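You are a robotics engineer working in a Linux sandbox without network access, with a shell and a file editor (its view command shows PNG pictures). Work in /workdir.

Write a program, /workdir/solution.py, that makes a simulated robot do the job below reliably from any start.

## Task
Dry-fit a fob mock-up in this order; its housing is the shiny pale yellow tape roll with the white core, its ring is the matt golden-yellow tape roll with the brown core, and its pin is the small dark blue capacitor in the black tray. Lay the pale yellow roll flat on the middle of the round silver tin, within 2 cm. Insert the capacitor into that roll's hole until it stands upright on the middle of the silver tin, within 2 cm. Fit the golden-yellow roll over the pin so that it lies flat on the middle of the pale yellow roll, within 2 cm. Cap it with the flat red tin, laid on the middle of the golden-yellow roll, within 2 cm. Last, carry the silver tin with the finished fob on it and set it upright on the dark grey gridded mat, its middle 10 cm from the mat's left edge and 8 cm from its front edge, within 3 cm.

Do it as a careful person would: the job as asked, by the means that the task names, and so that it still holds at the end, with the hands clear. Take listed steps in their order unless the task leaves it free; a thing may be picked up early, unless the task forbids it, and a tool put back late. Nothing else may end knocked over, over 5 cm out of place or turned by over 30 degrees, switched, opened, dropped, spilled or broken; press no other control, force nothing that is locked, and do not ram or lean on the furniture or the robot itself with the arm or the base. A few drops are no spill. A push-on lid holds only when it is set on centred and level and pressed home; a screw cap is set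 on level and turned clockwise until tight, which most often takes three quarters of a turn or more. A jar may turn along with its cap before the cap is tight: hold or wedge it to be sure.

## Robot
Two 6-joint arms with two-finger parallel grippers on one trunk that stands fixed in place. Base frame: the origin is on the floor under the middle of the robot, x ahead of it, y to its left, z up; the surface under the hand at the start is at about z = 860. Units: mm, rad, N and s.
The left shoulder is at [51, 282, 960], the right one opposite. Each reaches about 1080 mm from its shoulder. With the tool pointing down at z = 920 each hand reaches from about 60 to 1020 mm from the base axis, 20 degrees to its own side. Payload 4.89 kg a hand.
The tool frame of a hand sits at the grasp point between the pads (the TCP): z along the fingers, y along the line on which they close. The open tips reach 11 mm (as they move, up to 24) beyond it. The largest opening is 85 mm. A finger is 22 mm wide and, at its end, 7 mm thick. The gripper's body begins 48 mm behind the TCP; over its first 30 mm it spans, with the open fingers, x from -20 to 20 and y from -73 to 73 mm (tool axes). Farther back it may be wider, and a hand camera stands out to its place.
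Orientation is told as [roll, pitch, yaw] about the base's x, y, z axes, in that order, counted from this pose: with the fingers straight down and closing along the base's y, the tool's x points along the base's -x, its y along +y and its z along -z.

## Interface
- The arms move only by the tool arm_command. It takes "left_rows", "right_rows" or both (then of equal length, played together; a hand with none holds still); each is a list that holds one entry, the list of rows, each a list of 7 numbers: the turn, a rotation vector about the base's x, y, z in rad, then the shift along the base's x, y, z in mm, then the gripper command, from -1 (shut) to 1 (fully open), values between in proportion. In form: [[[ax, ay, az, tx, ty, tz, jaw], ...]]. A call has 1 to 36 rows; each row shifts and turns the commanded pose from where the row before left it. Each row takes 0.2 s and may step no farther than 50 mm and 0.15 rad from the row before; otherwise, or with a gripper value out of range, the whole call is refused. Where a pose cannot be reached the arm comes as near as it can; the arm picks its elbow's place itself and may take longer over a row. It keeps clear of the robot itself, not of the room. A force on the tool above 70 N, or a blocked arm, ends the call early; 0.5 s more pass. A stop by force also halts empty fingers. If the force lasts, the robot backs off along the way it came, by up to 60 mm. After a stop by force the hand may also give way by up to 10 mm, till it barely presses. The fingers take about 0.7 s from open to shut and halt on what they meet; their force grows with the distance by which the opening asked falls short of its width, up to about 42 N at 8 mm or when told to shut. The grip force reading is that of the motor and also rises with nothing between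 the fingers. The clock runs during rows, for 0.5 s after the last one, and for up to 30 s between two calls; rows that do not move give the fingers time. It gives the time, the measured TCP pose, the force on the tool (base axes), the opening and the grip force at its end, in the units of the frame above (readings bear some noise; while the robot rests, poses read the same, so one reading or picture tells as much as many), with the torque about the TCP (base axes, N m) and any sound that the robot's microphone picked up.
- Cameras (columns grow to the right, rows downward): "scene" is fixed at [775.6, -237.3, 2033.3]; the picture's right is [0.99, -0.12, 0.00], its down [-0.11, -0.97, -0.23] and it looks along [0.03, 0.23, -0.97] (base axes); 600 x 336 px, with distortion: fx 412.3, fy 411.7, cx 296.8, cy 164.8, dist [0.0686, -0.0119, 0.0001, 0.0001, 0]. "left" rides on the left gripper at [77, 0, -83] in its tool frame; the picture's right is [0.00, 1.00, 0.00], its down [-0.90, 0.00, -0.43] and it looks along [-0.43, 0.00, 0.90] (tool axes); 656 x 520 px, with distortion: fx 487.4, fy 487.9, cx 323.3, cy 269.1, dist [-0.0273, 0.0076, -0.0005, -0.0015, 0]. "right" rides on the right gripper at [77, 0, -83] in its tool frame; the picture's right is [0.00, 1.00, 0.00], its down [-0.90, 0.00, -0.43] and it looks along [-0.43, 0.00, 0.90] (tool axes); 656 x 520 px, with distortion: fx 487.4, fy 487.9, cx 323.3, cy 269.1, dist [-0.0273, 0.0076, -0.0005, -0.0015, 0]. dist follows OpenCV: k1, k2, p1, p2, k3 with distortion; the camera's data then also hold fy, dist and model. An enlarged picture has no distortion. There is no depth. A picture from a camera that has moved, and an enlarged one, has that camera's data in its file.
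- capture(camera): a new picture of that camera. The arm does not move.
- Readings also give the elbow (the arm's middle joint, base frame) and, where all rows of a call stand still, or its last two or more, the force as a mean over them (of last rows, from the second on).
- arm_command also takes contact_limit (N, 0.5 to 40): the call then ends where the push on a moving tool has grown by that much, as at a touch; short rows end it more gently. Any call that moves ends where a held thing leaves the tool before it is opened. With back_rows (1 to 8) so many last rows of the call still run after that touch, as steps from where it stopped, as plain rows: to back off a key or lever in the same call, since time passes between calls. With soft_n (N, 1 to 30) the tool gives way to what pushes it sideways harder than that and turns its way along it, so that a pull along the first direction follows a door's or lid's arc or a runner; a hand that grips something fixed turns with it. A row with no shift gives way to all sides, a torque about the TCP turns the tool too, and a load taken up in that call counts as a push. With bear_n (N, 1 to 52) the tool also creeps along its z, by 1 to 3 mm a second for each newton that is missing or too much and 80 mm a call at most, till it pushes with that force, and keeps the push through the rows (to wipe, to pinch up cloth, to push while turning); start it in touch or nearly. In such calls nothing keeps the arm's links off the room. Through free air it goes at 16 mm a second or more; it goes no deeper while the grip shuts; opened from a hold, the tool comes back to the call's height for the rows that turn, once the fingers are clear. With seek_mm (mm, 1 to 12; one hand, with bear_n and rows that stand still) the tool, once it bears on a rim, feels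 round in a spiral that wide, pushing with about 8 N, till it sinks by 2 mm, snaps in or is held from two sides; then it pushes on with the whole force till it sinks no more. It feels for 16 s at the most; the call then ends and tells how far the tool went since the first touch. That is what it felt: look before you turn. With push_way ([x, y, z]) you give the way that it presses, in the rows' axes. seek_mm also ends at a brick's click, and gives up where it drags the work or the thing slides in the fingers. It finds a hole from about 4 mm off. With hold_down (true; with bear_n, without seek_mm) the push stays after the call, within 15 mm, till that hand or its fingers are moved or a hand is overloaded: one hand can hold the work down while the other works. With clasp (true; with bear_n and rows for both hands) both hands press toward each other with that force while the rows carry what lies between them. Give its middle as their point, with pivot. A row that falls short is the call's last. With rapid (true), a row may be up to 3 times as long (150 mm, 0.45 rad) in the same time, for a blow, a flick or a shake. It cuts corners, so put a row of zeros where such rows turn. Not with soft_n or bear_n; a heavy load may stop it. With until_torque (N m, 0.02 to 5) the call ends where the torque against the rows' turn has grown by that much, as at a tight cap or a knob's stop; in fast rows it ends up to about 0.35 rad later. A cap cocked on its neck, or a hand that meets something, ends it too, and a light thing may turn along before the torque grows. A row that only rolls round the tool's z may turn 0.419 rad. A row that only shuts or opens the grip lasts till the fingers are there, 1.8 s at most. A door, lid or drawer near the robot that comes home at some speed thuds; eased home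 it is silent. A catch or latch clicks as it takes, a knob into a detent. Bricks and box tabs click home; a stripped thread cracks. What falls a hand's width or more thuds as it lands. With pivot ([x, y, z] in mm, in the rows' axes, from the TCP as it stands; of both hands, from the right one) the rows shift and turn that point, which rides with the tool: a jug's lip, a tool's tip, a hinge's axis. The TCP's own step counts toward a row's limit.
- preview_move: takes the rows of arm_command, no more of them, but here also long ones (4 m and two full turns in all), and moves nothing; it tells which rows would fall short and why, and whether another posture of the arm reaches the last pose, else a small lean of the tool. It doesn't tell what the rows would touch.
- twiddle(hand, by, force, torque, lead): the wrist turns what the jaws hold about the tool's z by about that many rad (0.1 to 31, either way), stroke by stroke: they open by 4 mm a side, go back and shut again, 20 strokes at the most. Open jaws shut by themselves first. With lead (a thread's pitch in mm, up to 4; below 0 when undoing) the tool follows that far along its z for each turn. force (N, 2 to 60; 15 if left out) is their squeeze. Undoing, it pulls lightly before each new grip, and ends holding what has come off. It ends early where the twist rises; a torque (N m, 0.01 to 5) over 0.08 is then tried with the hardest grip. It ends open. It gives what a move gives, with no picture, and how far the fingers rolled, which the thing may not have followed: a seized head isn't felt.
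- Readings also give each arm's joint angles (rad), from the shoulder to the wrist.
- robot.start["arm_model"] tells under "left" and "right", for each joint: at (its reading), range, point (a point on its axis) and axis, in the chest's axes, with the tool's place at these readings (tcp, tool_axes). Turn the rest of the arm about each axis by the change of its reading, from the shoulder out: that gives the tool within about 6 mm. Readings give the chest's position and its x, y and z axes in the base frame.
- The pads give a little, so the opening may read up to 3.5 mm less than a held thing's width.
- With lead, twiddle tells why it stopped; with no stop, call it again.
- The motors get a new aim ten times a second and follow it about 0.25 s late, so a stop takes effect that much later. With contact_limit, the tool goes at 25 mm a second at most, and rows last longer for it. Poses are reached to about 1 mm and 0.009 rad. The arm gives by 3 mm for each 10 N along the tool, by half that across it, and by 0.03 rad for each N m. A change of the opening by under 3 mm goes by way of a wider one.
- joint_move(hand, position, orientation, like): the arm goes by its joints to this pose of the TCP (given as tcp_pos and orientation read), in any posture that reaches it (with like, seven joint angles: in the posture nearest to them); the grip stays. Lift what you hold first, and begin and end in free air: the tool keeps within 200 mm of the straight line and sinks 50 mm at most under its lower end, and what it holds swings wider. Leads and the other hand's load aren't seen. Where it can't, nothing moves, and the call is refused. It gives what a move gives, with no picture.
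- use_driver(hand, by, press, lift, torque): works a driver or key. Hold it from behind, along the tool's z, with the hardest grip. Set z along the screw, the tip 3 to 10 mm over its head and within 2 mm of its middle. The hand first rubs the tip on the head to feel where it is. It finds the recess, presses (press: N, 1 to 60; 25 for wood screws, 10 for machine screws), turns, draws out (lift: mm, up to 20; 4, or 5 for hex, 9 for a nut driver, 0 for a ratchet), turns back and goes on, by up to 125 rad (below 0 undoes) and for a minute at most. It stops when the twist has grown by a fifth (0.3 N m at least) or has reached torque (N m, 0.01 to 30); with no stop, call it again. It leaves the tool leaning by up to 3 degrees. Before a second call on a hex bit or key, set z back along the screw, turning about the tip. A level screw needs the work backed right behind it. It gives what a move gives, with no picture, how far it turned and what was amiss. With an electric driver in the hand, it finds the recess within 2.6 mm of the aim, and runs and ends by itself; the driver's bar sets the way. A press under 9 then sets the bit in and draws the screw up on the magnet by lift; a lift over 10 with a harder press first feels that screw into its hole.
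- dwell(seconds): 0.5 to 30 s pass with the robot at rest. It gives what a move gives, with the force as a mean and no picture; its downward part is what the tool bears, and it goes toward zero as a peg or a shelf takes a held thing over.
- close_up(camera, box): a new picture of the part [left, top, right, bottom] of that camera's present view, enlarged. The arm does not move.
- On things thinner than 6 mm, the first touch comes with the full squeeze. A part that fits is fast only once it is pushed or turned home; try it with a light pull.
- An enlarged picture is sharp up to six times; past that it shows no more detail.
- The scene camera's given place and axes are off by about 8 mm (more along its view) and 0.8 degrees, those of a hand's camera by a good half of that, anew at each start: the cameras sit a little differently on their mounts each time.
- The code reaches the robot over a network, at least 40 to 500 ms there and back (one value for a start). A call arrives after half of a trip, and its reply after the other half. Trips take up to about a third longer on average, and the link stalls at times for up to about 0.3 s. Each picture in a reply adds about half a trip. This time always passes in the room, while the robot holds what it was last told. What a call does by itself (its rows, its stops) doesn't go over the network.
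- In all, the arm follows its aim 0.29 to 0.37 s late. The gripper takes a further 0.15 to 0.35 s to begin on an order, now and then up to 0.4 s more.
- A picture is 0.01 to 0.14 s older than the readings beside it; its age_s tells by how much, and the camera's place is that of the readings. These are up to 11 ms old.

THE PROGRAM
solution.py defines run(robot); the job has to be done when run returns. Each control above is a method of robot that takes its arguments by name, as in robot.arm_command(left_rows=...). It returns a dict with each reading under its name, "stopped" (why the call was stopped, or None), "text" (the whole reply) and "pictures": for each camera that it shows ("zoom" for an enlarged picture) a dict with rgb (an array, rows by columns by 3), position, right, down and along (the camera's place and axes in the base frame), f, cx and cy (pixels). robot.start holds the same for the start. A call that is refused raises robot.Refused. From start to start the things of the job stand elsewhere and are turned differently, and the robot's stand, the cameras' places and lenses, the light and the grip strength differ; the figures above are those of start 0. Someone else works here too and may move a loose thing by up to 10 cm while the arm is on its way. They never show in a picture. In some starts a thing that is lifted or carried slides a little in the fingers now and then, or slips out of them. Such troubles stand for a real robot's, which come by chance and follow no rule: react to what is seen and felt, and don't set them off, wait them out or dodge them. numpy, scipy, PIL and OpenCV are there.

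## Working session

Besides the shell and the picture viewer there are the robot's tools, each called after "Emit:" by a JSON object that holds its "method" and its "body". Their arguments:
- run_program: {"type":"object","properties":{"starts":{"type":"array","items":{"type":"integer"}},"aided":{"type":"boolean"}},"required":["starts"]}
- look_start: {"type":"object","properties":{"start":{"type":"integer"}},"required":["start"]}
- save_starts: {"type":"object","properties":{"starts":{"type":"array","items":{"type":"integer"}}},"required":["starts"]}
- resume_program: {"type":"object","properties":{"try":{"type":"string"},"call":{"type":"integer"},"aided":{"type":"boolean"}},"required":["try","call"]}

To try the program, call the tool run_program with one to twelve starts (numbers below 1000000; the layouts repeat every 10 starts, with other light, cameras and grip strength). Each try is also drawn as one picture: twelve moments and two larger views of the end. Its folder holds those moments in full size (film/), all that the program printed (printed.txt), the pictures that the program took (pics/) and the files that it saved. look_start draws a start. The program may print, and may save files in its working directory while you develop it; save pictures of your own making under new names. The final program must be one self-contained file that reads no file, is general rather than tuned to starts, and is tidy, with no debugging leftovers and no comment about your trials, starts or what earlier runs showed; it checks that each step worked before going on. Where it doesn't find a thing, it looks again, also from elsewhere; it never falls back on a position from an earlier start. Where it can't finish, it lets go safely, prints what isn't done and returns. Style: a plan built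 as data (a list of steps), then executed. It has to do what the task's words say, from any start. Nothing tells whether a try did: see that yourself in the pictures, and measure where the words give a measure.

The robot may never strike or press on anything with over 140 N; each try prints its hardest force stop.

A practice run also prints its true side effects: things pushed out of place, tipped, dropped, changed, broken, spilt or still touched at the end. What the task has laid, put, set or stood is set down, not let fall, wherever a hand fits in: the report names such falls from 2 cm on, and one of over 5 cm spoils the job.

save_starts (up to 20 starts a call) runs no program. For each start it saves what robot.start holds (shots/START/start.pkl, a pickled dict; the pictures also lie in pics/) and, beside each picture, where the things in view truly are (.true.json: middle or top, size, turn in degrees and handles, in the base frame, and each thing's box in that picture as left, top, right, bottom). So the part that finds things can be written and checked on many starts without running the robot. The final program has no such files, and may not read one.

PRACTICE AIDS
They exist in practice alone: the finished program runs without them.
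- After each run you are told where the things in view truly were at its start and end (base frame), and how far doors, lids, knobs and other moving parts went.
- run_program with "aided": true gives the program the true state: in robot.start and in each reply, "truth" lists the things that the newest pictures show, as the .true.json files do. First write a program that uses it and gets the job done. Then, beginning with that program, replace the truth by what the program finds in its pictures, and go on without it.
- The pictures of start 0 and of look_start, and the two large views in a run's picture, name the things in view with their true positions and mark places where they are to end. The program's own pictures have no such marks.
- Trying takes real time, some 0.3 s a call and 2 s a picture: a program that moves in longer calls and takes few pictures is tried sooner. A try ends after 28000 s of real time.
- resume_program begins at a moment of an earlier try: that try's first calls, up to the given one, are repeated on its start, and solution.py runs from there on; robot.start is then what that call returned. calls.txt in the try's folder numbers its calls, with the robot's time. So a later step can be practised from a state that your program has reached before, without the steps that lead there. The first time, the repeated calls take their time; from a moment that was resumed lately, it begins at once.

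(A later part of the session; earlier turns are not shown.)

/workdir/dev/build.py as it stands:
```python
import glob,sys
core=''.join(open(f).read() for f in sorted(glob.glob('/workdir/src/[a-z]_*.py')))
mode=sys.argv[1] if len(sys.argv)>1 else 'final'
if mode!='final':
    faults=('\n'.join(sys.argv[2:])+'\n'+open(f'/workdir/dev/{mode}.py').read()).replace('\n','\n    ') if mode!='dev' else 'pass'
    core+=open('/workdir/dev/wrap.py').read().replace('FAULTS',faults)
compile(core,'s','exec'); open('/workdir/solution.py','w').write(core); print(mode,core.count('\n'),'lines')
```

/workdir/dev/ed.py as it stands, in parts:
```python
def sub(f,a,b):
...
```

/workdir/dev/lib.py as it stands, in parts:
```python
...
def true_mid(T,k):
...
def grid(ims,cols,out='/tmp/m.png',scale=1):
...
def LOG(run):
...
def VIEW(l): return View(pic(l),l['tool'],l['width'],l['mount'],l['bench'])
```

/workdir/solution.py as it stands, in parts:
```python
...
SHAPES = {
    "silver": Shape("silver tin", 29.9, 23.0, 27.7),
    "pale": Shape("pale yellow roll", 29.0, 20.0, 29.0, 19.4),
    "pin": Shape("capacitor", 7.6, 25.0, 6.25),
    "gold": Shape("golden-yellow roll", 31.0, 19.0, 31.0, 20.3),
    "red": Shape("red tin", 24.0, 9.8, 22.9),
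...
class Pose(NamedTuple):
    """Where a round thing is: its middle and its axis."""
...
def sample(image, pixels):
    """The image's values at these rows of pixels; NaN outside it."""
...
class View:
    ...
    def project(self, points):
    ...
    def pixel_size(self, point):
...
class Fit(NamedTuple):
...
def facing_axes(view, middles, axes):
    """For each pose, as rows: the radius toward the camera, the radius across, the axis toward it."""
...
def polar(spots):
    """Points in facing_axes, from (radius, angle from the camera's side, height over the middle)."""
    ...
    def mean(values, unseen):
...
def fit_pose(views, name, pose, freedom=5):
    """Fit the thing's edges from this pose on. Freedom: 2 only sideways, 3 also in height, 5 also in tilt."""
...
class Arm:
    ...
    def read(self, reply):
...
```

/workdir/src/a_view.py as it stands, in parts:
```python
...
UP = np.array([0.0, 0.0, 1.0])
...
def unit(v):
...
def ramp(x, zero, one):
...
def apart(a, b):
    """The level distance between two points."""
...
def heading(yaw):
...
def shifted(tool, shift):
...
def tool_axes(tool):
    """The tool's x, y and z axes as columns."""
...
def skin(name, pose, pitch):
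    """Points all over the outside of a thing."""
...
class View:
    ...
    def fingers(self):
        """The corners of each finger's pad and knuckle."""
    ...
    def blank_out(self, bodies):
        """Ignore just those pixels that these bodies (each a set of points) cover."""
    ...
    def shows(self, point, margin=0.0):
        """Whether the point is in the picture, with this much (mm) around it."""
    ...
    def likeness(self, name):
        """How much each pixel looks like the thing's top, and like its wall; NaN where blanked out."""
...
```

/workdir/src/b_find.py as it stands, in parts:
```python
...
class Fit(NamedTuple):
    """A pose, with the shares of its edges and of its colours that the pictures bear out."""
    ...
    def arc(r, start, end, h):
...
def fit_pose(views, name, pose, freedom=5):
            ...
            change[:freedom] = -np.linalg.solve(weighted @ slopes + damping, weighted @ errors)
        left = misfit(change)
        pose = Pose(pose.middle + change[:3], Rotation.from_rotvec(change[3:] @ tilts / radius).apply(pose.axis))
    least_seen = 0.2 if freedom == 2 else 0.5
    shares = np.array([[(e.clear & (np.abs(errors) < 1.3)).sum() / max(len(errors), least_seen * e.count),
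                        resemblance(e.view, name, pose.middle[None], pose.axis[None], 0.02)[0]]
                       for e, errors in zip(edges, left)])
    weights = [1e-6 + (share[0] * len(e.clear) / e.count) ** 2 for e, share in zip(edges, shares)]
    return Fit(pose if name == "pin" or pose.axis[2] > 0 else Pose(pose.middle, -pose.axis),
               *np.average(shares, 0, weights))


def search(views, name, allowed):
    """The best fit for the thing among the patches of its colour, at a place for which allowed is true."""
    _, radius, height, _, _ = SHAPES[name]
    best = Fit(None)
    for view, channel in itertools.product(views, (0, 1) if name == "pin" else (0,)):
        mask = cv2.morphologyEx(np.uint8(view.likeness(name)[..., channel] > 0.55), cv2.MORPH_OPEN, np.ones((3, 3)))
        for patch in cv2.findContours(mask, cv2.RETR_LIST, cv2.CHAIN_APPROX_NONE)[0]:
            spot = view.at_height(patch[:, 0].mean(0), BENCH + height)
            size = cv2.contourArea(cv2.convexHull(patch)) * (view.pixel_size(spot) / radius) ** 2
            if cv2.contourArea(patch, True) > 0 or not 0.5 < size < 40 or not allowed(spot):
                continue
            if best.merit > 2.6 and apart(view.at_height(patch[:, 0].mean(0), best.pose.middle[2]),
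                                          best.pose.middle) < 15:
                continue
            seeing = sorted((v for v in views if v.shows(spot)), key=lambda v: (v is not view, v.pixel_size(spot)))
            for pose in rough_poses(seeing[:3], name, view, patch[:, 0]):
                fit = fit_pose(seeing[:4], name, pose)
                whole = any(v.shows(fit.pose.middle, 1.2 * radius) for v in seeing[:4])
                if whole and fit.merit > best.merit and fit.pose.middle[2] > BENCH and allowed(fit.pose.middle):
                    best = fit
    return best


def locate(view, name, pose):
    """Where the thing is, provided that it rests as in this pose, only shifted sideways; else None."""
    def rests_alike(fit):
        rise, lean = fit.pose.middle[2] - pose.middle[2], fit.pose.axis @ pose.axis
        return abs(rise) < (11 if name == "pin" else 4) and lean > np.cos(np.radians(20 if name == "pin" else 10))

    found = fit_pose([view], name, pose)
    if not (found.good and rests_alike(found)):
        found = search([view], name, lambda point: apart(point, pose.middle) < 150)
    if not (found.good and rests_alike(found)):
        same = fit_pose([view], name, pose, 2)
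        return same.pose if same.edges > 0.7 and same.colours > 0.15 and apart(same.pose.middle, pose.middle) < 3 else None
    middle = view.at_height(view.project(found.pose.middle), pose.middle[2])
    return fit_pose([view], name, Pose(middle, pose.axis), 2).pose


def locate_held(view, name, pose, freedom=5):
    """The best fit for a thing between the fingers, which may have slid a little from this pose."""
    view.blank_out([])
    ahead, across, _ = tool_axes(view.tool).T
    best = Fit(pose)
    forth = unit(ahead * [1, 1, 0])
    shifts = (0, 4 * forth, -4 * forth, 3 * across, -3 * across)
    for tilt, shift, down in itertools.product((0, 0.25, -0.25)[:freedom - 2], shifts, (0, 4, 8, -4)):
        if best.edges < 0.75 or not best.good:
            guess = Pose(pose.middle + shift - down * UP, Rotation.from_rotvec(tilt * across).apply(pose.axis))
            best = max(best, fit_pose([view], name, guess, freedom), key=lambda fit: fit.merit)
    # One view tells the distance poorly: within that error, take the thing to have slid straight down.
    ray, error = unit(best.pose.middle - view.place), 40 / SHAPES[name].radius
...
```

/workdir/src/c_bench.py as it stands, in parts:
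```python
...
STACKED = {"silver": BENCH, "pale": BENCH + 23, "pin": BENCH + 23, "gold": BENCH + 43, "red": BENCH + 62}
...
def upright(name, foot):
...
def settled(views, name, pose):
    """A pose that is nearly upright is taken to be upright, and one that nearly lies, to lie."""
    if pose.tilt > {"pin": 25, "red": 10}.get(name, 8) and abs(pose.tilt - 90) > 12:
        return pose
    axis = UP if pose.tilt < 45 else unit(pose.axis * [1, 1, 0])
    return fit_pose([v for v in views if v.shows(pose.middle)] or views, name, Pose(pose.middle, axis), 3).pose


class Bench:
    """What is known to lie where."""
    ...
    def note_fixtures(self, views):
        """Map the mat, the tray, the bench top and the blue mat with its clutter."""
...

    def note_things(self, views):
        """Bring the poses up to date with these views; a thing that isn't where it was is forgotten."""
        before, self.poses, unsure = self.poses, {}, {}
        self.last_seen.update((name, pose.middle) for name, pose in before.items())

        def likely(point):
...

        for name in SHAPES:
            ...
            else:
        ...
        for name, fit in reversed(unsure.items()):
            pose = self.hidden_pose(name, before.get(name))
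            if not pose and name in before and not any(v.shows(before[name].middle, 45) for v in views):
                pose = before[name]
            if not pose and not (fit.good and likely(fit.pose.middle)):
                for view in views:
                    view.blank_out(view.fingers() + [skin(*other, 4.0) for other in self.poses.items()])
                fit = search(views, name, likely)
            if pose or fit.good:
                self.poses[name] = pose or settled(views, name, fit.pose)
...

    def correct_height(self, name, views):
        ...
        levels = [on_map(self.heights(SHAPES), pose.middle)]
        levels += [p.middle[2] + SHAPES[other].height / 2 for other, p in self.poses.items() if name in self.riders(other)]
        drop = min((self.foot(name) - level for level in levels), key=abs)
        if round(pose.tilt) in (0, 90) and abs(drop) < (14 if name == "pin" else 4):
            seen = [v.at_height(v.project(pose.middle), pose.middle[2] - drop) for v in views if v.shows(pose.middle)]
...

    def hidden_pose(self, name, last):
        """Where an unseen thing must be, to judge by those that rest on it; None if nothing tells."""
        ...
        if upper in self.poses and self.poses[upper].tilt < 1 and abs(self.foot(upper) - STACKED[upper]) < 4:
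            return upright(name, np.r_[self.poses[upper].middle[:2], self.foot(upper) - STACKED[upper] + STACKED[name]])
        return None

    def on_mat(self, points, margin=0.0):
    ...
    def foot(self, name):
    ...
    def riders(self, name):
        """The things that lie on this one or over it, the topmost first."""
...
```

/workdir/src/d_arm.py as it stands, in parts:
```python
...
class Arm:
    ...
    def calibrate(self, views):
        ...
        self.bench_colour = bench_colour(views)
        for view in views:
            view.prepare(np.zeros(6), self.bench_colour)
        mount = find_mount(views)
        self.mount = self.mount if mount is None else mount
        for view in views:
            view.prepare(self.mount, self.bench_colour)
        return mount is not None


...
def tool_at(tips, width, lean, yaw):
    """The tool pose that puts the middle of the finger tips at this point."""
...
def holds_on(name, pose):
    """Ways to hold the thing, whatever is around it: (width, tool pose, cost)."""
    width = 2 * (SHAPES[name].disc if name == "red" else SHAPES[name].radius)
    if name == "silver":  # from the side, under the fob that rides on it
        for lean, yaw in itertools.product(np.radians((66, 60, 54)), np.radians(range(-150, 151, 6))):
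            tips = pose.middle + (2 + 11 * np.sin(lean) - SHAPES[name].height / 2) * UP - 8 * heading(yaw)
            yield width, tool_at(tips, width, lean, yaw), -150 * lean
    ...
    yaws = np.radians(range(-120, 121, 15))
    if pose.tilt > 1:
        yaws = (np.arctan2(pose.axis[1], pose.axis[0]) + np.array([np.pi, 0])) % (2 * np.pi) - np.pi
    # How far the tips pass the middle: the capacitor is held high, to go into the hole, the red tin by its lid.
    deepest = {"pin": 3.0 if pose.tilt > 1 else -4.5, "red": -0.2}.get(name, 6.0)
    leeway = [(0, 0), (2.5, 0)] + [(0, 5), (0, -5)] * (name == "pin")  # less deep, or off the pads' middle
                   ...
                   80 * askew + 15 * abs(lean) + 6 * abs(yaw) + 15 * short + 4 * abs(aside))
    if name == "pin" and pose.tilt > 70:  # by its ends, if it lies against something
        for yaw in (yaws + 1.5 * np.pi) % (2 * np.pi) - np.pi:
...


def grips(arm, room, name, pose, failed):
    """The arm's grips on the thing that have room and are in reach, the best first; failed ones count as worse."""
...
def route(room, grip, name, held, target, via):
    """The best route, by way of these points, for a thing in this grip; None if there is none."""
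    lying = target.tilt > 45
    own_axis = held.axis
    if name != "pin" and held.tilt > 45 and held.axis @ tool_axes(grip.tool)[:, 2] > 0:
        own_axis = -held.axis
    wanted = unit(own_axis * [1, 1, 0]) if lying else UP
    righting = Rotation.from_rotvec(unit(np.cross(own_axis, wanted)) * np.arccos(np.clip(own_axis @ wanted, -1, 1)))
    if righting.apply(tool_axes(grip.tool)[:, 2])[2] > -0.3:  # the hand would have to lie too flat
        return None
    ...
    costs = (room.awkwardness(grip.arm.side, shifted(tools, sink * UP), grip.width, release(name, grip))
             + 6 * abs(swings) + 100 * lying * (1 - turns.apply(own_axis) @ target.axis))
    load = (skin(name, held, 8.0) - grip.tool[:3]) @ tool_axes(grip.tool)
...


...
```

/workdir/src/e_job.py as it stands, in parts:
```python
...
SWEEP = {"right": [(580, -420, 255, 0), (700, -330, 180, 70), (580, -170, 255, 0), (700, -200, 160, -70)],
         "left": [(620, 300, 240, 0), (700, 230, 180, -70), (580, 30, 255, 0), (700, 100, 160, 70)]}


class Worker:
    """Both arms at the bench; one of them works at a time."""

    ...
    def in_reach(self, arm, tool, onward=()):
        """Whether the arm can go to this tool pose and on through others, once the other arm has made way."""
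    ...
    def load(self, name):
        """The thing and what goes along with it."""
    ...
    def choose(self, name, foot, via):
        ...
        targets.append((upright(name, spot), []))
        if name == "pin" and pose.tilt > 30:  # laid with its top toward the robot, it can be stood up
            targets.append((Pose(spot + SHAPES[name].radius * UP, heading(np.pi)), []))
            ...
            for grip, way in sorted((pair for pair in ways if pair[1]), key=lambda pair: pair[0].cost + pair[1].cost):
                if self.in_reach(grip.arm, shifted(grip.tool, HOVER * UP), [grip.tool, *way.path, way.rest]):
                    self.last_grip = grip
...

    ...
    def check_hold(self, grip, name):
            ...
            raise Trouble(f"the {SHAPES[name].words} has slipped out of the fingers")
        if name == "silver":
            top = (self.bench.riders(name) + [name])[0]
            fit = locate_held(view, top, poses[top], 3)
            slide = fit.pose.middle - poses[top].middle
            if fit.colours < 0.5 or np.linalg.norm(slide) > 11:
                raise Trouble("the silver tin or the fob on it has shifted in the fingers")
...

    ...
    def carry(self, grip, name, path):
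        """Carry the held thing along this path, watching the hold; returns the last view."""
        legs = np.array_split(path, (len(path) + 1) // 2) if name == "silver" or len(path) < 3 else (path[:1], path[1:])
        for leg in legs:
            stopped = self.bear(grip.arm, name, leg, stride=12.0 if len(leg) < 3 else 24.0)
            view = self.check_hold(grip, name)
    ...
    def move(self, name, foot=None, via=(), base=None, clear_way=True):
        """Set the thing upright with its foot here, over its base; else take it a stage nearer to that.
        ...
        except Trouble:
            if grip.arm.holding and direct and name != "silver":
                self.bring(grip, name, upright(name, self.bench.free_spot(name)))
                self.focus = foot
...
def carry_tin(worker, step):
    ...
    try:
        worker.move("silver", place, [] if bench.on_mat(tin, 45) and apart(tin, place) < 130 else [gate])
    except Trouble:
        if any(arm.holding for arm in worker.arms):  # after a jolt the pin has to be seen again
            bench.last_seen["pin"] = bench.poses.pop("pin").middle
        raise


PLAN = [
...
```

View /workdir/runs/019_start41/film.png

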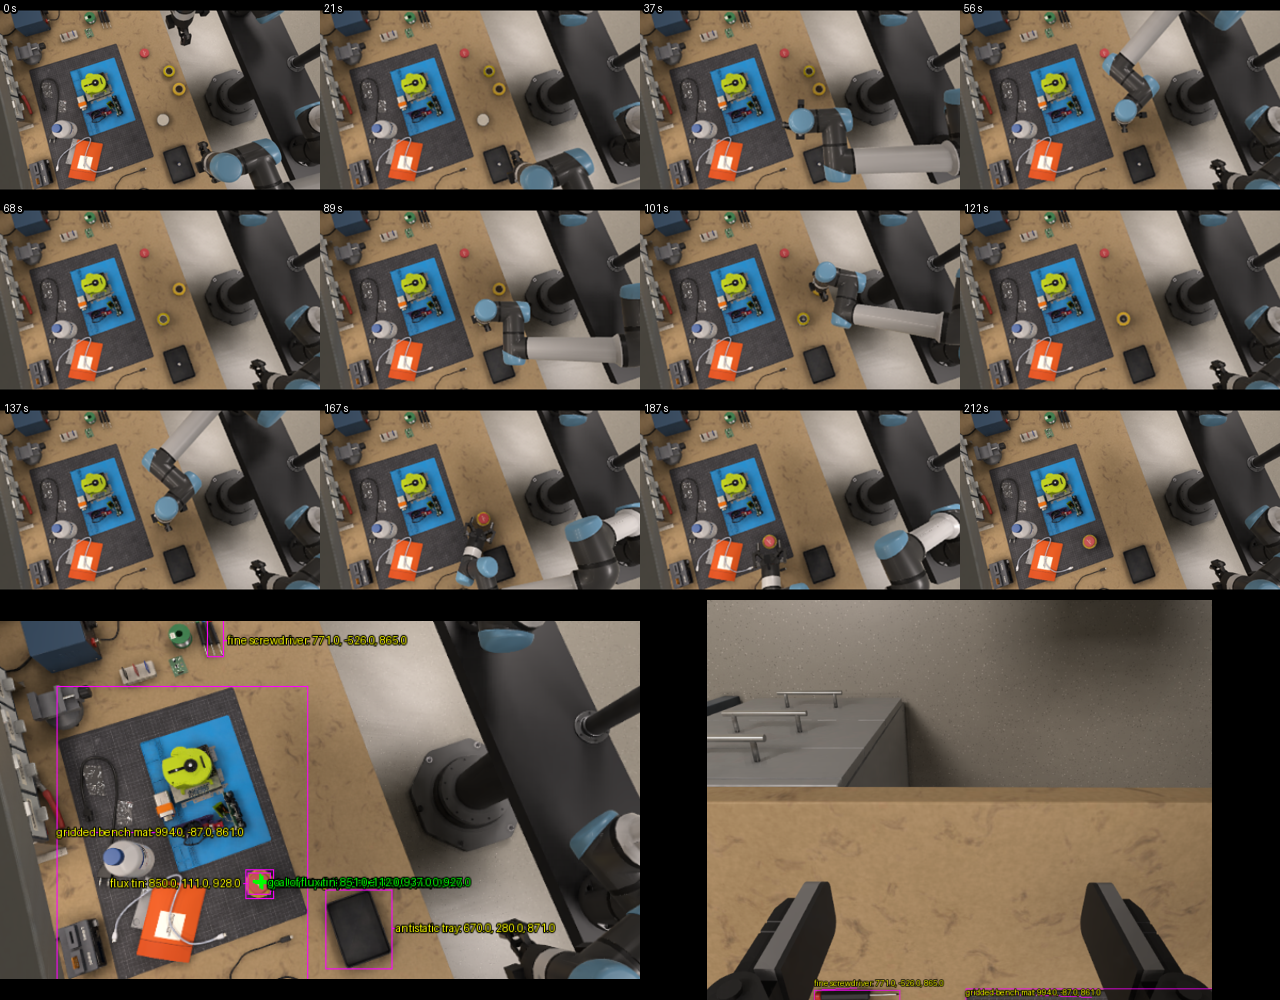

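```bash
cd /workdir && bash dev/story.sh 018s37 | tail -32; cat dev/wrap.py; cat dev/see2.py; cat dev/data.py
```

```text
  gold right cost 1 [696 -39 881] [0 0 0]  -> [789 -65 912] t0 @50
  red right cost 1 [ 754 -189 886] [0 0 0]  -> [789 -64 926] t0 @55
  red right cost 0 [ 755 -193 886] [0 0 0]  -> [789 -64 926] t0 @56
Trouble: the red tin is not seen where it should be @57
  seen@60 silver OFF [790, -65, 872, 0] true (784, -80, 871, 0) red OFF [754, -194, 869, 11] true (754, -193, 866, 180)
  red right cost 9 [ 758 -196 890 ] [ 0 12 -35]  -> [789 -64 926] t0 @60
Trouble: the red tin has slipped out of the fingers @63
  seen@66 silver OFF [790, -65, 872, 0] true (784, -80, 871, 0) red OFF [753, -194, 870, 13] true (754, -194, 866, 180)
  red right cost 11 [ 750 -197 890] [ 0 -12 58]  -> [789 -63 926] t0 @66
Trouble: the red tin is not seen where it should be @67
  seen@70 silver OFF [790, -65, 872, 0] true (784, -80, 871, 0) red OFF [754, -194, 869, 11] true (754, -194, 866, 180)
  red right cost 11 [ 755 -198 890] [ 0 12 -65]  -> [789 -64 926] t0 @70
Trouble: the red tin has slipped out of the fingers @73
  seen@76 silver OFF [790, -65, 872, 0] true (784, -80, 871, 0) red OFF [755, -193, 869, 11] true (755, -193, 866, 180)
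  red right cost 11 [ 756 -197 890] [ 0 12 -62]  -> [789 -63 926] t0 @76
Trouble: the red tin cannot be brought to its place in this grip @82
  seen@85 silver OFF [790, -65, 872, 0] true (784, -80, 871, 0) red OFF [791, -66, 930, 11] true (792, -66, 928, 180)
  red right cost 6 [786 -64 951] [ 0 -12 -8]  -> [789 -63 926] t0 @85
Trouble: the red tin is not seen where it should be @86
  seen@89 silver OFF [790, -65, 872, 0] true (784, -80, 871, 0) red OFF [792, -66, 931, 12] true (792, -66, 928, 180)
  red right cost 11 [795 -69 951] [ 0 12 -49]  -> [789 -63 926] t0 @89
Trouble: the red tin has slipped out of the fingers @92
  seen@95 silver OFF [790, -65, 872, 0] true (784, -80, 871, 0) red OFF [791, -65, 930, 12] true (792, -65, 928, 180)
  red right cost 22 [786 -64 951] [ 0 12 173]  -> [789 -63 926] t0 @95
Trouble: the red tin cannot be brought to its place in this grip @101
  seen@104 silver OFF [790, -65, 872, 0] true (784, -80, 871, 0) red OFF [788, -64, 931, 13] true (788, -64, 928, 180)
  red right cost 21 [788 -64 954] [ 0 0 18]  -> [789 -63 926] t0 @104
Trouble: the red tin has slipped out of the fingers @107
  seen@110 silver OFF [790, -65, 872, 0] true (784, -80, 871, 0) red OFF [788, -64, 930, 11] true (788, -64, 928, 180)
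  red right cost 23 [782 -64 951] [ 0 12 176]  -> [789 -63 926] t0 @110
Trouble: the red tin is not seen where it should be @115
Not done: carry the silver tin to the mat @115


# ======== development wrapper
import pickle, contextlib, traceback, time, sys
np.set_printoptions(precision=1, suppress=True, linewidth=200)
_N=dict(pale='heat tape roll',silver='alcohol pad tin',pin='capacitor',gold='insulating tape',red='flux tin',lid='flux tin lid',mat='gridded bench mat',tray='antistatic tray')
_T={}; _log=[]; _last={}; _S=dict(calls=0)
class _Proxy:
    def __init__(s,r): s.r=r; s.start=r.start; s.Refused=r.Refused; s.note(r.start)
    def note(s,r):
        for t in r.get('truth',[]):
            for k,n in _N.items():
                if t['name']==n:
                    _T[k]=t; v=(t['centre'],t['tilt'])
                    if _last.get(k)!=v: print('        truth',k,*v); _last[k]=v
    def preview_move(s,**k):
        _S['calls']+=1; r=s.r.preview_move(**k)
        if 'every row' not in r['text']: print('     preview',r['text'][:150])
        return r
    def capture(s,**k):
        _S['calls']+=1; r=s.r.capture(**k); s.note(r); _S['pic']=dict(r['pictures'][k['camera']],rgb=None); return r
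    def arm_command(s,**k):
        _S['calls']+=1; r=s.r.arm_command(**k); h='left' if 'left_rows' in k else 'right'
        extra=[e for e in r['text'].split('chest axes')[1].split('\n')[1:] if e.strip()]
        print('   ',_S['calls'],r['clock'],h[0],len(k[h+'_rows'][0]),r[h+'_tcp_pos'],np.degrees(r[h+'_orientation']).round(),'w',r[h+'_gripper_width'],r[h+'_grasp_force'],'F',r[h+'_wrist_force'],(r['stopped'] or '')[:60],*[e[:80] for e in extra if 'heard' in e])
        s.note(r); return r
def _patch():
    g=globals(); look=Arm.look
    def look2(a):
        v=look(a); v.n=len(_log); _log.append(dict(cam=a.name,pic=_S['pic'],tool=a.tool,width=a.width,truth=dict(_T),call=_S['calls'],arm=a)); print('      look',v.n); return v
    Arm.look=look2
    def show(f): return None if f is None or f[0] is None else (f'{f.pose.middle} t{f.pose.tilt:.0f} e{f.edges:.2f} c{f.colours:.2f}' if isinstance(f,Fit) else f'{f.middle} t{f.tilt:.0f}')
    depth=[0]
    for fn in ('fit_pose','search','locate_held'):
        def mk(fn,f):
            def w(v,name,*a):
                depth[0]+=1; r=f(v,name,*a); depth[0]-=1
                if not depth[0]: print('      ',fn,name,a[1:],show(r))
                return r
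            return w
        g[fn]=mk(fn,g[fn])
    nt=Bench.note_things
    def nt2(b,v): nt(b,v); print('  KNOWN',{k:show(p) for k,p in b.poses.items()},'mat',b.mat and b.mat.origin,'tray',b.tray and b.tray.origin)
    Bench.note_things=nt2
    ch=Worker.choose
    def ch2(w,name,*a):
        t=time.process_time(); r=ch(w,name,*a); print('  CHOOSE',name,r and (r[0].arm.name,f'cost {r[0].cost:.0f} {r[0].tool[:3]} {np.degrees(r[0].tool[3:])} open {r[0].opening:.0f} ->',show(r[1])),f'{time.process_time()-t:.1f}s'); return r
    Worker.choose=ch2
    FAULTS
_run=run
def run(robot):
    with open('out.txt','w') as f, contextlib.redirect_stdout(f):
        _S['seed']=int(abs(sum(robot.start['left_tcp_pos'])+sum(robot.start['pictures']['scene']['position']))*10) if 'scene' in robot.start.get('pictures',{}) else 0
        _patch()
        try: _run(_Proxy(robot))
        except Exception: print('CRASH',traceback.format_exc())
    for l in _log: a=l.pop('arm'); l['mount']=a.mount; l['bench']=a.bench_colour
    pickle.dump(_log,open('log.pkl','wb'))
    print(''.join(l[:110].rstrip()+'\n' for l in open('out.txt') if l[0]!=' ' and not l.startswith('Step'))[-500:])
exec(open('/workdir/dev/lib.py').read())
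ims=[]
for a in sys.argv[2:]:
    run,k,ns=a.split(':'); L=LOG(run)
    for n in eval('['+ns+']'):
        v=VIEW(L[n]); c=np.array(L[n]['truth'][k]['centre']); half=float(sys.argv[1])/v.pixel_size(c); Z=130/half; m=v.project(c)
        ims.append(255*(cv2.warpAffine(v.rgb,np.array([[Z,0,(half-m[0])*Z],[0,Z,(half-m[1])*Z]]),(260,260),flags=cv2.INTER_CUBIC).clip(0)/255)**.7)
grid(ims,min(5,len(ims)))
import pickle,glob,numpy as np
from PIL import Image
def load(run):
    L=pickle.load(open(run+'/log.pkl','rb'))
    F=sorted(f for f in glob.glob(run+'/pics/*.png') if '/000_' not in f)
    assert len(L)==len(F),(len(L),len(F))
    for l,f in zip(L,F): l['file']=f
    return L
def pic(l): return dict(l['pic'],rgb=np.array(Image.open(l['file']).convert('RGB')))
```

```bash
cd /workdir && awk '/^    12[4-9] /{p=1} p{print} /^    13[7-9] /{exit}' runs/018_start37/out.txt | cut -c1-170 | grep -v "truth \(mat\|tray\|lid\)" | head -70; python3 dev/see2.py 70 018s37:gold:35,36,37,38,39,40,41,42
```

```text
    124 211.4 l 19 [777.2, -97.2, 879.3] [ 0. 66. 78.] w 85.1 0.0 F [-0.9, 0.1, 0.4] 
    125 212.3 l 1 [776.1, -97.1, 879.2] [ 0. 66. 78.] w 85.1 0.1 F [-0.1, -0.8, 0.3] 
    126 213.3 l 1 [775.4, -97.2, 879.3] [ 0. 66. 78.] w 85.1 0.1 F [0.3, -0.1, 0.3] 
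      look 37
       fit_pose red () [ 773.5 -108.5  925.5] t0 e0.84 c0.90
       fit_pose red (2,) [ 773.7 -107.9  926.9] t0 e0.57 c0.90
    128 215.0 l 1 [775.3, -97.2, 879.5] [ 0. 66. 79.] w 58.9 3.4 F [0.2, -0.5, 0.2] 
        truth pale [773.0, -106.0, 893.0] 0
        truth silver [773.0, -107.0, 871.0] 0
        truth pin [773.0, -108.0, 898.0] 0
        truth gold [774.0, -107.0, 912.0] 0
        truth red [773.0, -107.0, 926.0] 0
    129 216.3 l 1 [775.3, -97.0, 879.5] [ 0. 66. 79.] w 58.9 27.8 F [0.4, -1.2, 0.8] 
        truth red [773.0, -108.0, 926.0] 0
    130 217.9 l 4 [781.3, -78.3, 899.5] [ 0. 66. 80.] w 58.9 28.0 F [0.1, -0.1, -2.4] 
        truth pale [779.0, -88.0, 913.0] 0
        truth silver [779.0, -88.0, 891.0] 0
        truth pin [779.0, -89.0, 918.0] 0
        truth gold [781.0, -88.0, 932.0] 0
        truth red [780.0, -89.0, 946.0] 0
        truth silver [779.0, -89.0, 891.0] 0
      look 38
       locate_held red (3,) [779.3 -89.3 946.5] t0 e0.87 c0.89
    132 220.5 l 4 [793.4, -40.8, 900.9] [ 0. 66. 84.] w 55.5 28.5 F [0.6, 0.1, 2.6] 
        truth pale [791.0, -65.0, 893.0] 0
        truth silver [784.0, -80.0, 872.0] 0
        truth pin [788.0, -66.0, 898.0] 0
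        truth gold [790.0, -59.0, 918.0] 11
        truth red [754.0, -193.0, 866.0] 180
      look 39
       locate_held red (3,) [790.5 -48.3 950.1] t0 e0.43 c0.12
Trouble: the silver tin or the fob on it has shifted in the fingers
    134 222.0 l 12 [793.3, -40.7, 900.9] [ 0. 67. 84.] w 55.5 28.5 F [-0.1, -1.1, 1.5] stopped in row 3 (left hand): the force on the tool changed 
        truth silver [784.0, -80.0, 871.0] 0
    135 223.3 l 1 [793.3, -40.7, 900.9] [ 0. 67. 84.] w 74.9 0.1 F [-0.2, -0.2, 0.0] 
        truth pin [788.0, -66.0, 899.0] 1
        truth gold [790.0, -57.0, 912.0] 0
    136 225.3 l 6 [794.2, -41.3, 990.6] [ 0. 66. 84.] w 74.9 0.1 F [0.3, -0.2, -0.3] 
    138 233.2 l 33 [771.7, -14.7, 1018.6] [ -0.  -0. -63.] w 85.3 0.1 F [-0.7, 0.8, 0.1] 
```

View /tmp/m.png

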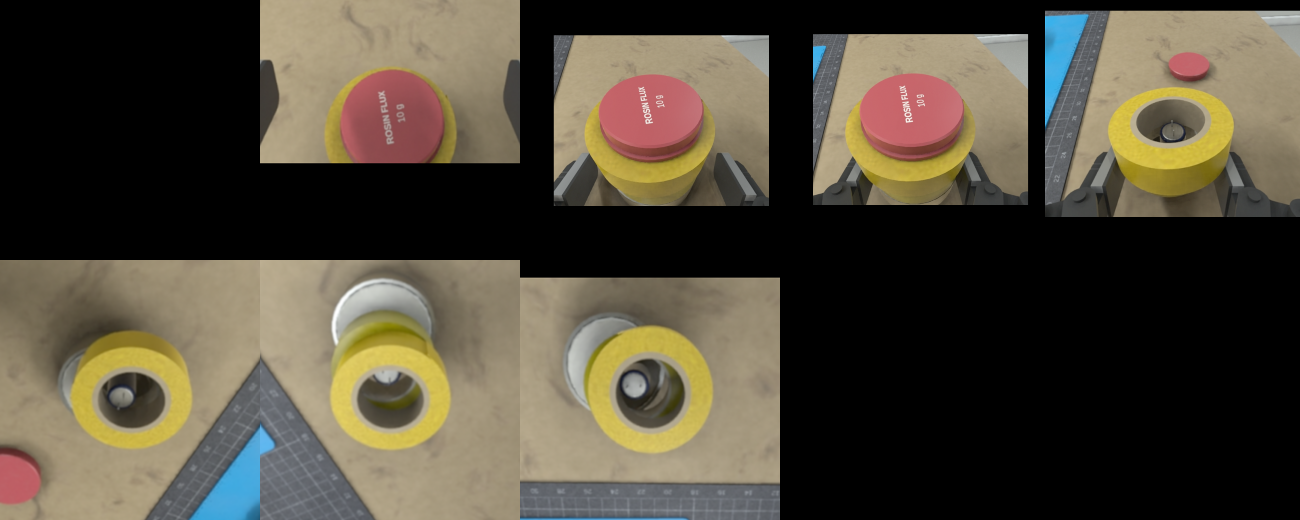

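```bash
cd /workdir && cp -r src /tmp/src_019 && mkdir -p keep && cp solution.py keep/solution_019.py && cat > dev/t_label.py <<'EOF'
exec(open('/workdir/dev/lib.py').read())
def lettering(view,pose):
    _,radius,height,_,_=SHAPES['red']
    spots=[(r,a,height/2) for r in np.linspace(1,15,20) for a in np.linspace(0,2*np.pi,90)]
    px=view.project(pose.middle+polar(spots)@facing_axes(view,*pose)).reshape(20,90,2)
    light=sample(view.colour,px)[...,1]
    if np.isnan(light).mean()>0.3: return np.nan
    return np.nanmedian(light)-np.nanpercentile(light,4)
out=[]
for run in sorted(glob.glob('runs/01[1-8]_start*')):
    try: L=LOG(run)
    except Exception as e: continue
    for n,l in enumerate(L):
        t=l['truth'].get('red')
        if not t or 5<t['tilt']<175: continue
        c=np.array(t['centre'],float)+[0,0,.9 if t['tilt']<5 else -.9]
        P=np.array(l['pic']['position']); d=c-P
        if abs(d@l['pic']['right'])>0.6*(d@l['pic']['along']) or abs(d@l['pic']['down'])>0.5*(d@l['pic']['along']): continue
        v=VIEW(l); f=fit_pose([v],'red',Pose(c),2)
        if f.colours>0.5: out.append((t['tilt']>90,v.pixel_size(c),lettering(v,f.pose),run,n))
for flip in (0,1):
    for lo,hi in ((0,.3),(.3,.5),(.5,.7),(.7,.85),(.85,2)):
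        a=sorted((o[2],o[3][5:],o[4]) for o in out if o[0]==flip and lo<=o[1]<hi and np.isfinite(o[2]))
        if a: print(flip,lo,len(a),np.percentile([x[0] for x in a],[0,5,50,95,100]),a[0][1:],a[-1][1:])
EOF
python3 dev/t_label.py; grep -h " w 5[5-9]" runs/01[1-8]*/out.txt | awk '/ (66|60|54|65|67|59|61)\. /' | grep -o " w [0-9.]* " | sort | uniq -c
```

```text
0 0 292 [0.23 0.3  0.66 0.76 0.82] ('012_start24', 26) ('018_start38', 48)
0 0.3 209 [0.28 0.35 0.53 0.63 0.81] ('015_start28', 48) ('011_start22', 20)
0 0.5 142 [0.03 0.04 0.54 0.6  0.78] ('011_start22', 74) ('018_start38', 3)
0 0.7 56 [0.22 0.28 0.43 0.54 0.59] ('012_start32', 0) ('018_start38', 33)
0 0.85 20 [0.07 0.18 0.22 0.47 0.58] ('018_start37', 2) ('016_start33', 20)
1 0 15 [0.04 0.04 0.05 0.07 0.1 ] ('018_start37', 72) ('018_start37', 106)
1 0.3 32 [0.02 0.03 0.04 0.09 0.1 ] ('018_start37', 105) ('018_start37', 107)
1 0.5 11 [0.03 0.03 0.03 0.04 0.04] ('018_start37', 69) ('018_start37', 70)
1 0.7 1 [0.03 0.03 0.03 0.03 0.03] ('018_start37', 48) ('018_start37', 48)
      2  w 55.5 
     30  w 58.4 
     20  w 58.5 
     11  w 58.7 
     15  w 58.8 
      3  w 58.9 
     12  w 59.2 
     10  w 59.3 
     31  w 59.4 
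     27  w 59.6 
      8  w 59.8 
```

```bash
cd /workdir && python3 - <<'EOF'
exec(open('/workdir/dev/lib.py').read())
L=LOG('011s22')
print([(n,L[n]['truth']['red']['centre'],L[n]['truth']['lid']['centre']) for n in (20,60,74)])
EOF
python3 dev/see2.py 45 011s22:red:74 018s37:red:2,48,72,106
```

```text
[(20, [750.0, -290.0, 864.0], [750.0, -290.0, 867.0]), (60, [947.0, 52.0, 928.0], [947.0, 52.0, 931.0]), (74, [947.0, 52.0, 928.0], [947.0, 52.0, 931.0])]
```

View /tmp/m.png

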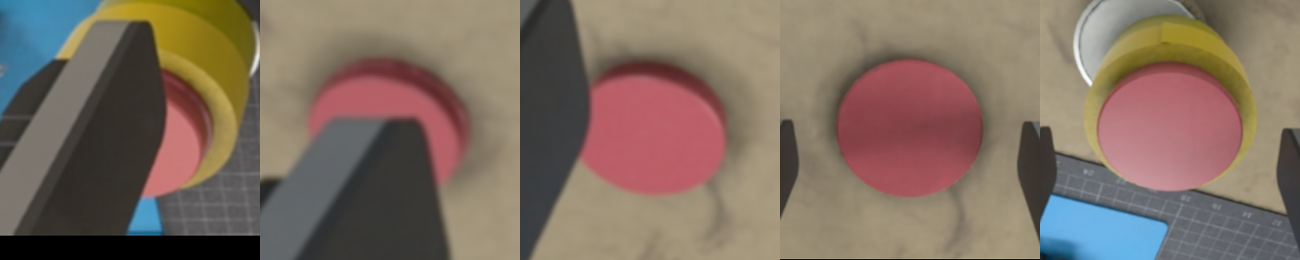

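```bash
cd /workdir && cat dev/ed.py && python3 - <<'EOF'
exec(open('dev/ed.py').read())
# --- the red tin has a right way up
sub('b','''    if name == "silver":
        return [(arc(r, 0, 2 * np.pi, top), (0.3, 0)) for r in (radius, disc)]
''','''    if name == "silver":
        return [(arc(r, 0, 2 * np.pi, top), (0.3, 0)) for r in (radius, disc)]
    if name == "red" and axis @ pose.axis < 0:
        radius, disc = disc, radius
''')
sub('b','''    return Fit(pose if name == "pin" or pose.axis[2] > 0 else Pose(pose.middle, -pose.axis),
               *np.average(shares, 0, weights))

''','''    return Fit(Pose(pose.middle, -pose.axis) if SHAPES[name].core and pose.axis[2] < 0 else pose,
               *np.average(shares, 0, weights))


def lid_side(views, pose):
    """The red tin's pose with its axis toward the lid, which is the face with the white lettering."""
    spots = polar([(r, a, SHAPES["red"].height / 2) for r in range(1, 16) for a in np.arange(0, 2 * np.pi, 0.07)])
    votes = 0.01 * UP
    for view in views:
        axes = facing_axes(view, *pose)
        pixels = view.project(pose.middle + spots @ axes)[None]
        if sample(view.likeness("red"), pixels).mean() > 0.6:
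            palest, usual = np.percentile(sample(view.colour, pixels)[..., 1], (4, 50))
            squareness = ramp(axes[2] @ unit(view.place - pose.middle), 0.15, 1)
            votes = votes + (ramp(usual - palest, 0.1, 0.22) - 0.4) * squareness * axes[2]
    return pose if votes @ pose.axis > 0 else Pose(pose.middle, -pose.axis)

''')
sub('b','''                fit = fit_pose(seeing[:4], name, pose)
''','''                fit = fit_pose(seeing[:4], name, lid_side(seeing, pose) if name == "red" else pose)
''')
sub('b','''        return same.pose if same.edges > 0.7 and same.colours > 0.15 and apart(same.pose.middle, pose.middle) < 3 else None
''','''        unmoved = same.edges > 0.7 and same.colours > 0.15 and apart(same.pose.middle, pose.middle) < 3
        return same.pose if unmoved else None
''')
sub('b','''def locate_held(''','''def locate_covered(views, name, pose):
    """Where a covered thing near this pose is, by what shows of it; that pose if too little does."""
    shifts = [(x, y, 0) for x in range(-24, 25, 6) for y in range(-24, 25, 6) if np.hypot(x, y) < 27]
    best = max((fit_pose(views, name, Pose(pose.middle + shift), 2) for shift in shifts), key=lambda fit: fit.merit)
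    return best.pose if best.good else pose


def locate_held(''')
sub('c','''    """A pose that is nearly upright is taken to be upright, and one that nearly lies, to lie."""
    if pose.tilt > {"pin": 25, "red": 10}.get(name, 8) and abs(pose.tilt - 90) > 12:
        return pose
    axis = UP if pose.tilt < 45 else unit(pose.axis * [1, 1, 0])
''','''    """A thing that nearly stands on a face is taken to stand, and one that nearly lies on its side, to lie."""
    lean = min(pose.tilt, 180 - pose.tilt)
    if {"pin": 25, "red": 10}.get(name, 8) < lean < 78:
        return pose
    axis = unit(pose.axis * (UP if lean < 45 else [1, 1, 0]))
''')
sub('c','''        levels += [p.middle[2] + SHAPES[other].height / 2 for other, p in self.poses.items() if name in self.riders(other)]
''','''        levels += [below.middle[2] + SHAPES[other].height / 2
                   for other, below in self.poses.items() if name in self.riders(other)]
''')
sub('c','''if round(pose.tilt) in (0, 90) and''','''if round(pose.tilt) % 90 == 0 and''')
sub('c','''    def note_things(self, views):
        """Bring the poses up to date with these views; a thing that isn't where it was is forgotten."""
        before, self.poses, unsure = self.poses, {}, {}
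        self.last_seen.update((name, pose.middle) for name, pose in before.items())
''','''    def forget(self, names):
        self.last_seen.update({name: self.poses.pop(name).middle for name in names})

    def note_things(self, views):
        """Bring the poses up to date with these views; a thing that isn't where it was is forgotten."""
        before, unsure = dict(self.poses), {}
        self.forget(before)
''')
sub('c','''            pose = self.hidden_pose(name, before.get(name))
            if not pose and name in before and not any(v.shows(before[name].middle, 45) for v in views):
                pose = before[name]
            if not pose and not (fit.good and likely(fit.pose.middle)):
                for view in views:
                    view.blank_out(view.fingers() + [skin(*other, 4.0) for other in self.poses.items()])
                fit = search(views, name, likely)
''','''            for view in views:
                view.blank_out(view.fingers() + [skin(*other, 4.0) for other in self.poses.items()])
            pose = self.hidden_pose(views, name, before.get(name))
            if not pose and name in before and not any(v.shows(before[name].middle, 45) for v in views):
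                pose = before[name]
            if not pose and not (fit.good and likely(fit.pose.middle)):
                fit = search(views, name, likely)
''')
sub('c','''    def hidden_pose(self, name, last):''','''    def hidden_pose(self, views, name, last):''')
sub('c','''            return upright(name, np.r_[self.poses[upper].middle[:2], self.foot(upper) - STACKED[upper] + STACKED[name]])
''','''            foot = np.r_[self.poses[upper].middle[:2], self.foot(upper) - STACKED[upper] + STACKED[name]]
            return locate_covered(views, name, upright(name, foot))
''')
# --- grips
sub('d','''    width = 2 * (SHAPES[name].disc if name == "red" else SHAPES[name].radius)
''','''    _, radius, height, disc, _ = SHAPES[name]
    by_lid = name == "red" and pose.tilt < 45
    width = 2 * (disc if by_lid else radius)
''')
sub('d','''(2 + 11 * np.sin(lean) - SHAPES[name].height / 2)''','''(2 + 11 * np.sin(lean) - height / 2)''')
sub('d','''    if pose.tilt > 1:
        yaws =''','''    if 1 < pose.tilt < 179:
        yaws =''')
a=open('src/d_arm.py').read(); i=a.index('    deepest = {"pin"'); j=a.index('    if name == "pin" and pose.tilt > 70')
a=a[:i]+'''    deepest = {"pin": 3.0 if pose.tilt > 1 else -4.5, "red": -0.2 if by_lid else 2.0}.get(name, 6.0)
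    leans = np.radians(range(-42, 70 if pose.tilt > 1 else 1, 6))
    for yaw, lean, short, aside in itertools.product(yaws, leans, (0,) if by_lid else (0, 2.5), (0, 1, -1)):
        sideways, _, along = tool_axes(np.array([0, 0, 0, 0, lean, yaw])).T
        tips = pose.middle + (deepest - short) * along + aside * max(5, 13 - height / 2) * sideways
        askew = np.linalg.norm(np.cross(along, pose.axis))
        yield (width, tool_at(tips, width, lean, yaw),
               80 * askew + 15 * abs(lean) + 6 * abs(yaw) + 15 * short + 20 * abs(aside))
'''+a[j:]
open('src/d_arm.py','w').write(a)
sub('d','''    if name == "pin" and pose.tilt > 70:''','''    if name == "pin" and 70 < pose.tilt < 110:''')
sub('d','''    lying = target.tilt > 45
    own_axis = held.axis
    if name != "pin" and held.tilt > 45 and held.axis @ tool_axes(grip.tool)[:, 2] > 0:
        own_axis = -held.axis
    wanted = unit(own_axis * [1, 1, 0]) if lying else UP
''','''    own_axis = held.axis
    if SHAPES[name].core and held.tilt > 45 and held.axis @ tool_axes(grip.tool)[:, 2] > 0:
        own_axis = -held.axis
    level = unit(own_axis * [1, 1, 0]) if held.tilt < 160 else -heading(grip.tool[5])
    wanted = np.hypot(*target.axis[:2]) * level + target.axis * UP
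''')
sub('d','''100 * lying * (1''','''100 * (target.tilt > 80) * (1''')
# --- job
a=open('src/e_job.py').read(); i=a.index('        if name == "pin" and pose.tilt > 30:'); j=a.index('                if self.in_reach(grip.arm, shifted(grip.tool')
a=a[:i]+'''        if name in WAY_UP and pose.tilt > 30:
            targets.append((Pose(spot + SHAPES[name].radius * UP, WAY_UP[name]), []))
        options = [grips(arm, room, name, pose, self.failed_grips[name]) for arm in self.arms]
        for target, corners in targets:
            ways = []
            for arms_grips in options:
                routed = ((grip, route(room, grip, name, pose, target, corners)) for grip in arms_grips)
                ways += itertools.islice((pair for pair in routed if pair[1]), 30)
            for grip, way in sorted(ways, key=lambda pair: pair[0].cost + pair[1].cost):
'''+a[j:]
open('src/e_job.py','w').write(a)
sub('e','''(700, 100, 160, 70)]}
''','''(700, 100, 160, 70)]}
# The axis with which a fallen thing is laid down when one grip can't right it: the capacitor then lies with
# its top toward the robot, and the red tin, set on its rim, tips over onto its bottom.
WAY_UP = {"pin": np.array([-1.0, 0.0, 0.0]), "red": unit(np.array([-1.0, 0.0, 0.35]))}
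''')
sub('e','''            if fit.colours < 0.5 or np.linalg.norm(slide) > 11:''','''            if grip.arm.width < grip.width - 3 or fit.colours < 0.5 or np.linalg.norm(slide) > 11:''')
sub('e','''        legs = np.array_split(path, (len(path) + 1) // 2) if name == "silver" or len(path) < 3 else (path[:1], path[1:])
        for leg in legs:
''','''        for leg in path[:, None] if name == "silver" else (path,) if len(path) < 3 else (path[:1], path[1:]):
''')
sub('e','''            if grip.arm.holding and direct and name != "silver":
''','''            if name == "silver":  # after a jolt every part of the fob has to be seen anew
                self.bench.forget(self.load(name))
            elif grip.arm.holding and direct:
''')
sub('e','''    try:
        worker.move("silver", place, [] if bench.on_mat(tin, 45) and apart(tin, place) < 130 else [gate])
    except Trouble:
        if any(arm.holding for arm in worker.arms):  # after a jolt the pin has to be seen again
            bench.last_seen["pin"] = bench.poses.pop("pin").middle
        raise
''','''    worker.move("silver", place, [] if bench.on_mat(tin, 45) and apart(tin, place) < 130 else [gate])
''')
EOF
cat > dev/t_things.py <<'EOF'
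exec(open('/workdir/dev/lib.py').read())
for a in sys.argv[1:]:
    run,ns=a.split(':'); L=LOG(run); b=Bench(); b.note_fixtures([VIEW(l) for l in L[:8]])
    for n in eval('['+ns+']'):
        n%=len(L); T=L[n]['truth']; b.poses={}; b.last_seen={k:true_mid(T,k) for k in SHAPES}
        t=time.time(); b.note_things([VIEW(l) for l in L[n-2:n+1]])
        print(run,n,f'{time.time()-t:.0f}s',*[f"{k} {(b.poses[k].middle-true_mid(T,k)).round().astype(int)} t{b.poses[k].tilt:.0f}/{T[k]['tilt']}" if k in b.poses else k+' ?' for k in SHAPES],'sil-pale',apart(true_mid(T,'silver'),true_mid(T,'pale')).round())
EOF
python3 dev/t_things.py 018s37:42,47,60,85 011s22:-1 012s24:-1 012s32:-1
```

```text
def sub(f,a,b):
    f='/workdir/src/'+dict(a='a_view.py',b='b_find.py',c='c_bench.py',d='d_arm.py',e='e_job.py')[f] if len(f)==1 else f
    s=open(f).read(); assert s.count(a)==1,(f,a,s.count(a)); open(f,'w').write(s.replace(a,b))
018s37 42 3s silver [0 1 0] t0/0 pale [-1  0  0] t0/0 pin [2 0 0] t0/1 gold [0 0 0] t0/0 red [ 0  1 -1] t180/180 sil-pale 17.0
018s37 47 2s silver ? pale ? pin ? gold [-1  0  0] t0/0 red ? sil-pale 17.0
018s37 60 3s silver [-1  0  0] t0/0 pale [-1  0  0] t0/0 pin ? gold [-1  0  0] t0/0 red [ 0  0 -1] t180/180 sil-pale 17.0
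018s37 85 3s silver [-1  0  0] t0/0 pale [-1  1  0] t0/0 pin ? gold [0 0 0] t0/0 red [ 0  1 -1] t180/180 sil-pale 17.0
011s22 106 1s silver ? pale ? pin ? gold ? red [ 57 -20 -51] t11/0 sil-pale 1.0
012s24 40 6s silver [-2 -1  0] t0/0 pale [-2  0  0] t0/0 pin ? gold [ 1 -1  0] t0/0 red [1 0 0] t0/0 sil-pale 1.0
012s32 45 5s silver [0 2 0] t0/0 pale [1 0 0] t0/0 pin ? gold [1 0 0] t0/0 red [1 0 0] t0/0 sil-pale 2.0
```

```bash
cd /workdir && python3 - <<'EOF'
exec(open('/workdir/dev/lib.py').read())
L=LOG('011s22')
grid([VIEW(l).rgb for l in L[-3:]],3,scale=0.5)
print({k:(t['centre'],t['tilt']) for k,t in L[-1]['truth'].items()})
EOF
bash dev/story.sh 011s22 | tail -12
```

```text
{'pale': ([948.0, 53.0, 895.0], 0), 'silver': ([949.0, 54.0, 873.0], 0), 'pin': ([946.0, 52.0, 900.0], 0), 'gold': ([948.0, 53.0, 914.0], 0), 'red': ([947.0, 52.0, 928.0], 0), 'mat': ([1094.0, -87.0, 861.0], 0), 'lid': ([947.0, 52.0, 931.0], 0), 'tray': ([770.0, 280.0, 871.0], 0)}
  silver left cost -167 [948 62 881] [ 0 66 90]  -> [950 112 873] t0 @90
Trouble: the red tin is not seen where it should be @91
  seen@94
  silver left cost -167 [948 62 881] [ 0 66 90]  -> [950 112 873] t0 @95
Trouble: the red tin is not seen where it should be @96
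  seen@99
  silver left cost -167 [948 62 881] [ 0 66 90]  -> [950 112 873] t0 @100
Trouble: the red tin is not seen where it should be @101
  seen@104
  silver left cost -167 [948 62 881] [ 0 66 90]  -> [950 112 873] t0 @105
Trouble: the red tin is not seen where it should be @106
Not done: carry the silver tin to the mat @106
```

View /tmp/m.png

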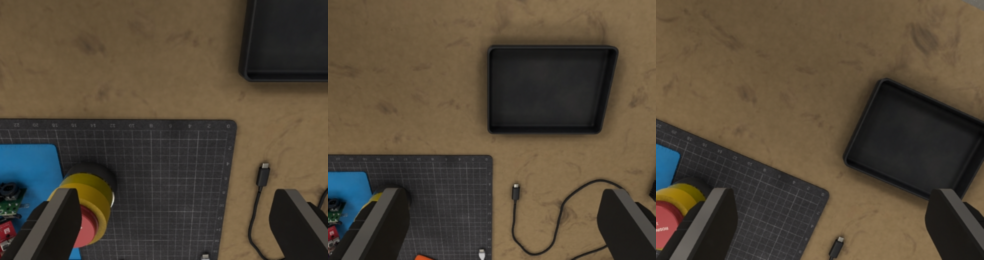

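```bash
cd /workdir && python3 dev/build.py dev && sed -n 134,138p runs/018_start37/calls.txt | cut -c1-120
```

```text
dev 1426 lines
134 222.0 s arm_command
135 223.3 s arm_command
136 225.3 s arm_command
137 225.4 s preview_move
138 233.2 s arm_command
```

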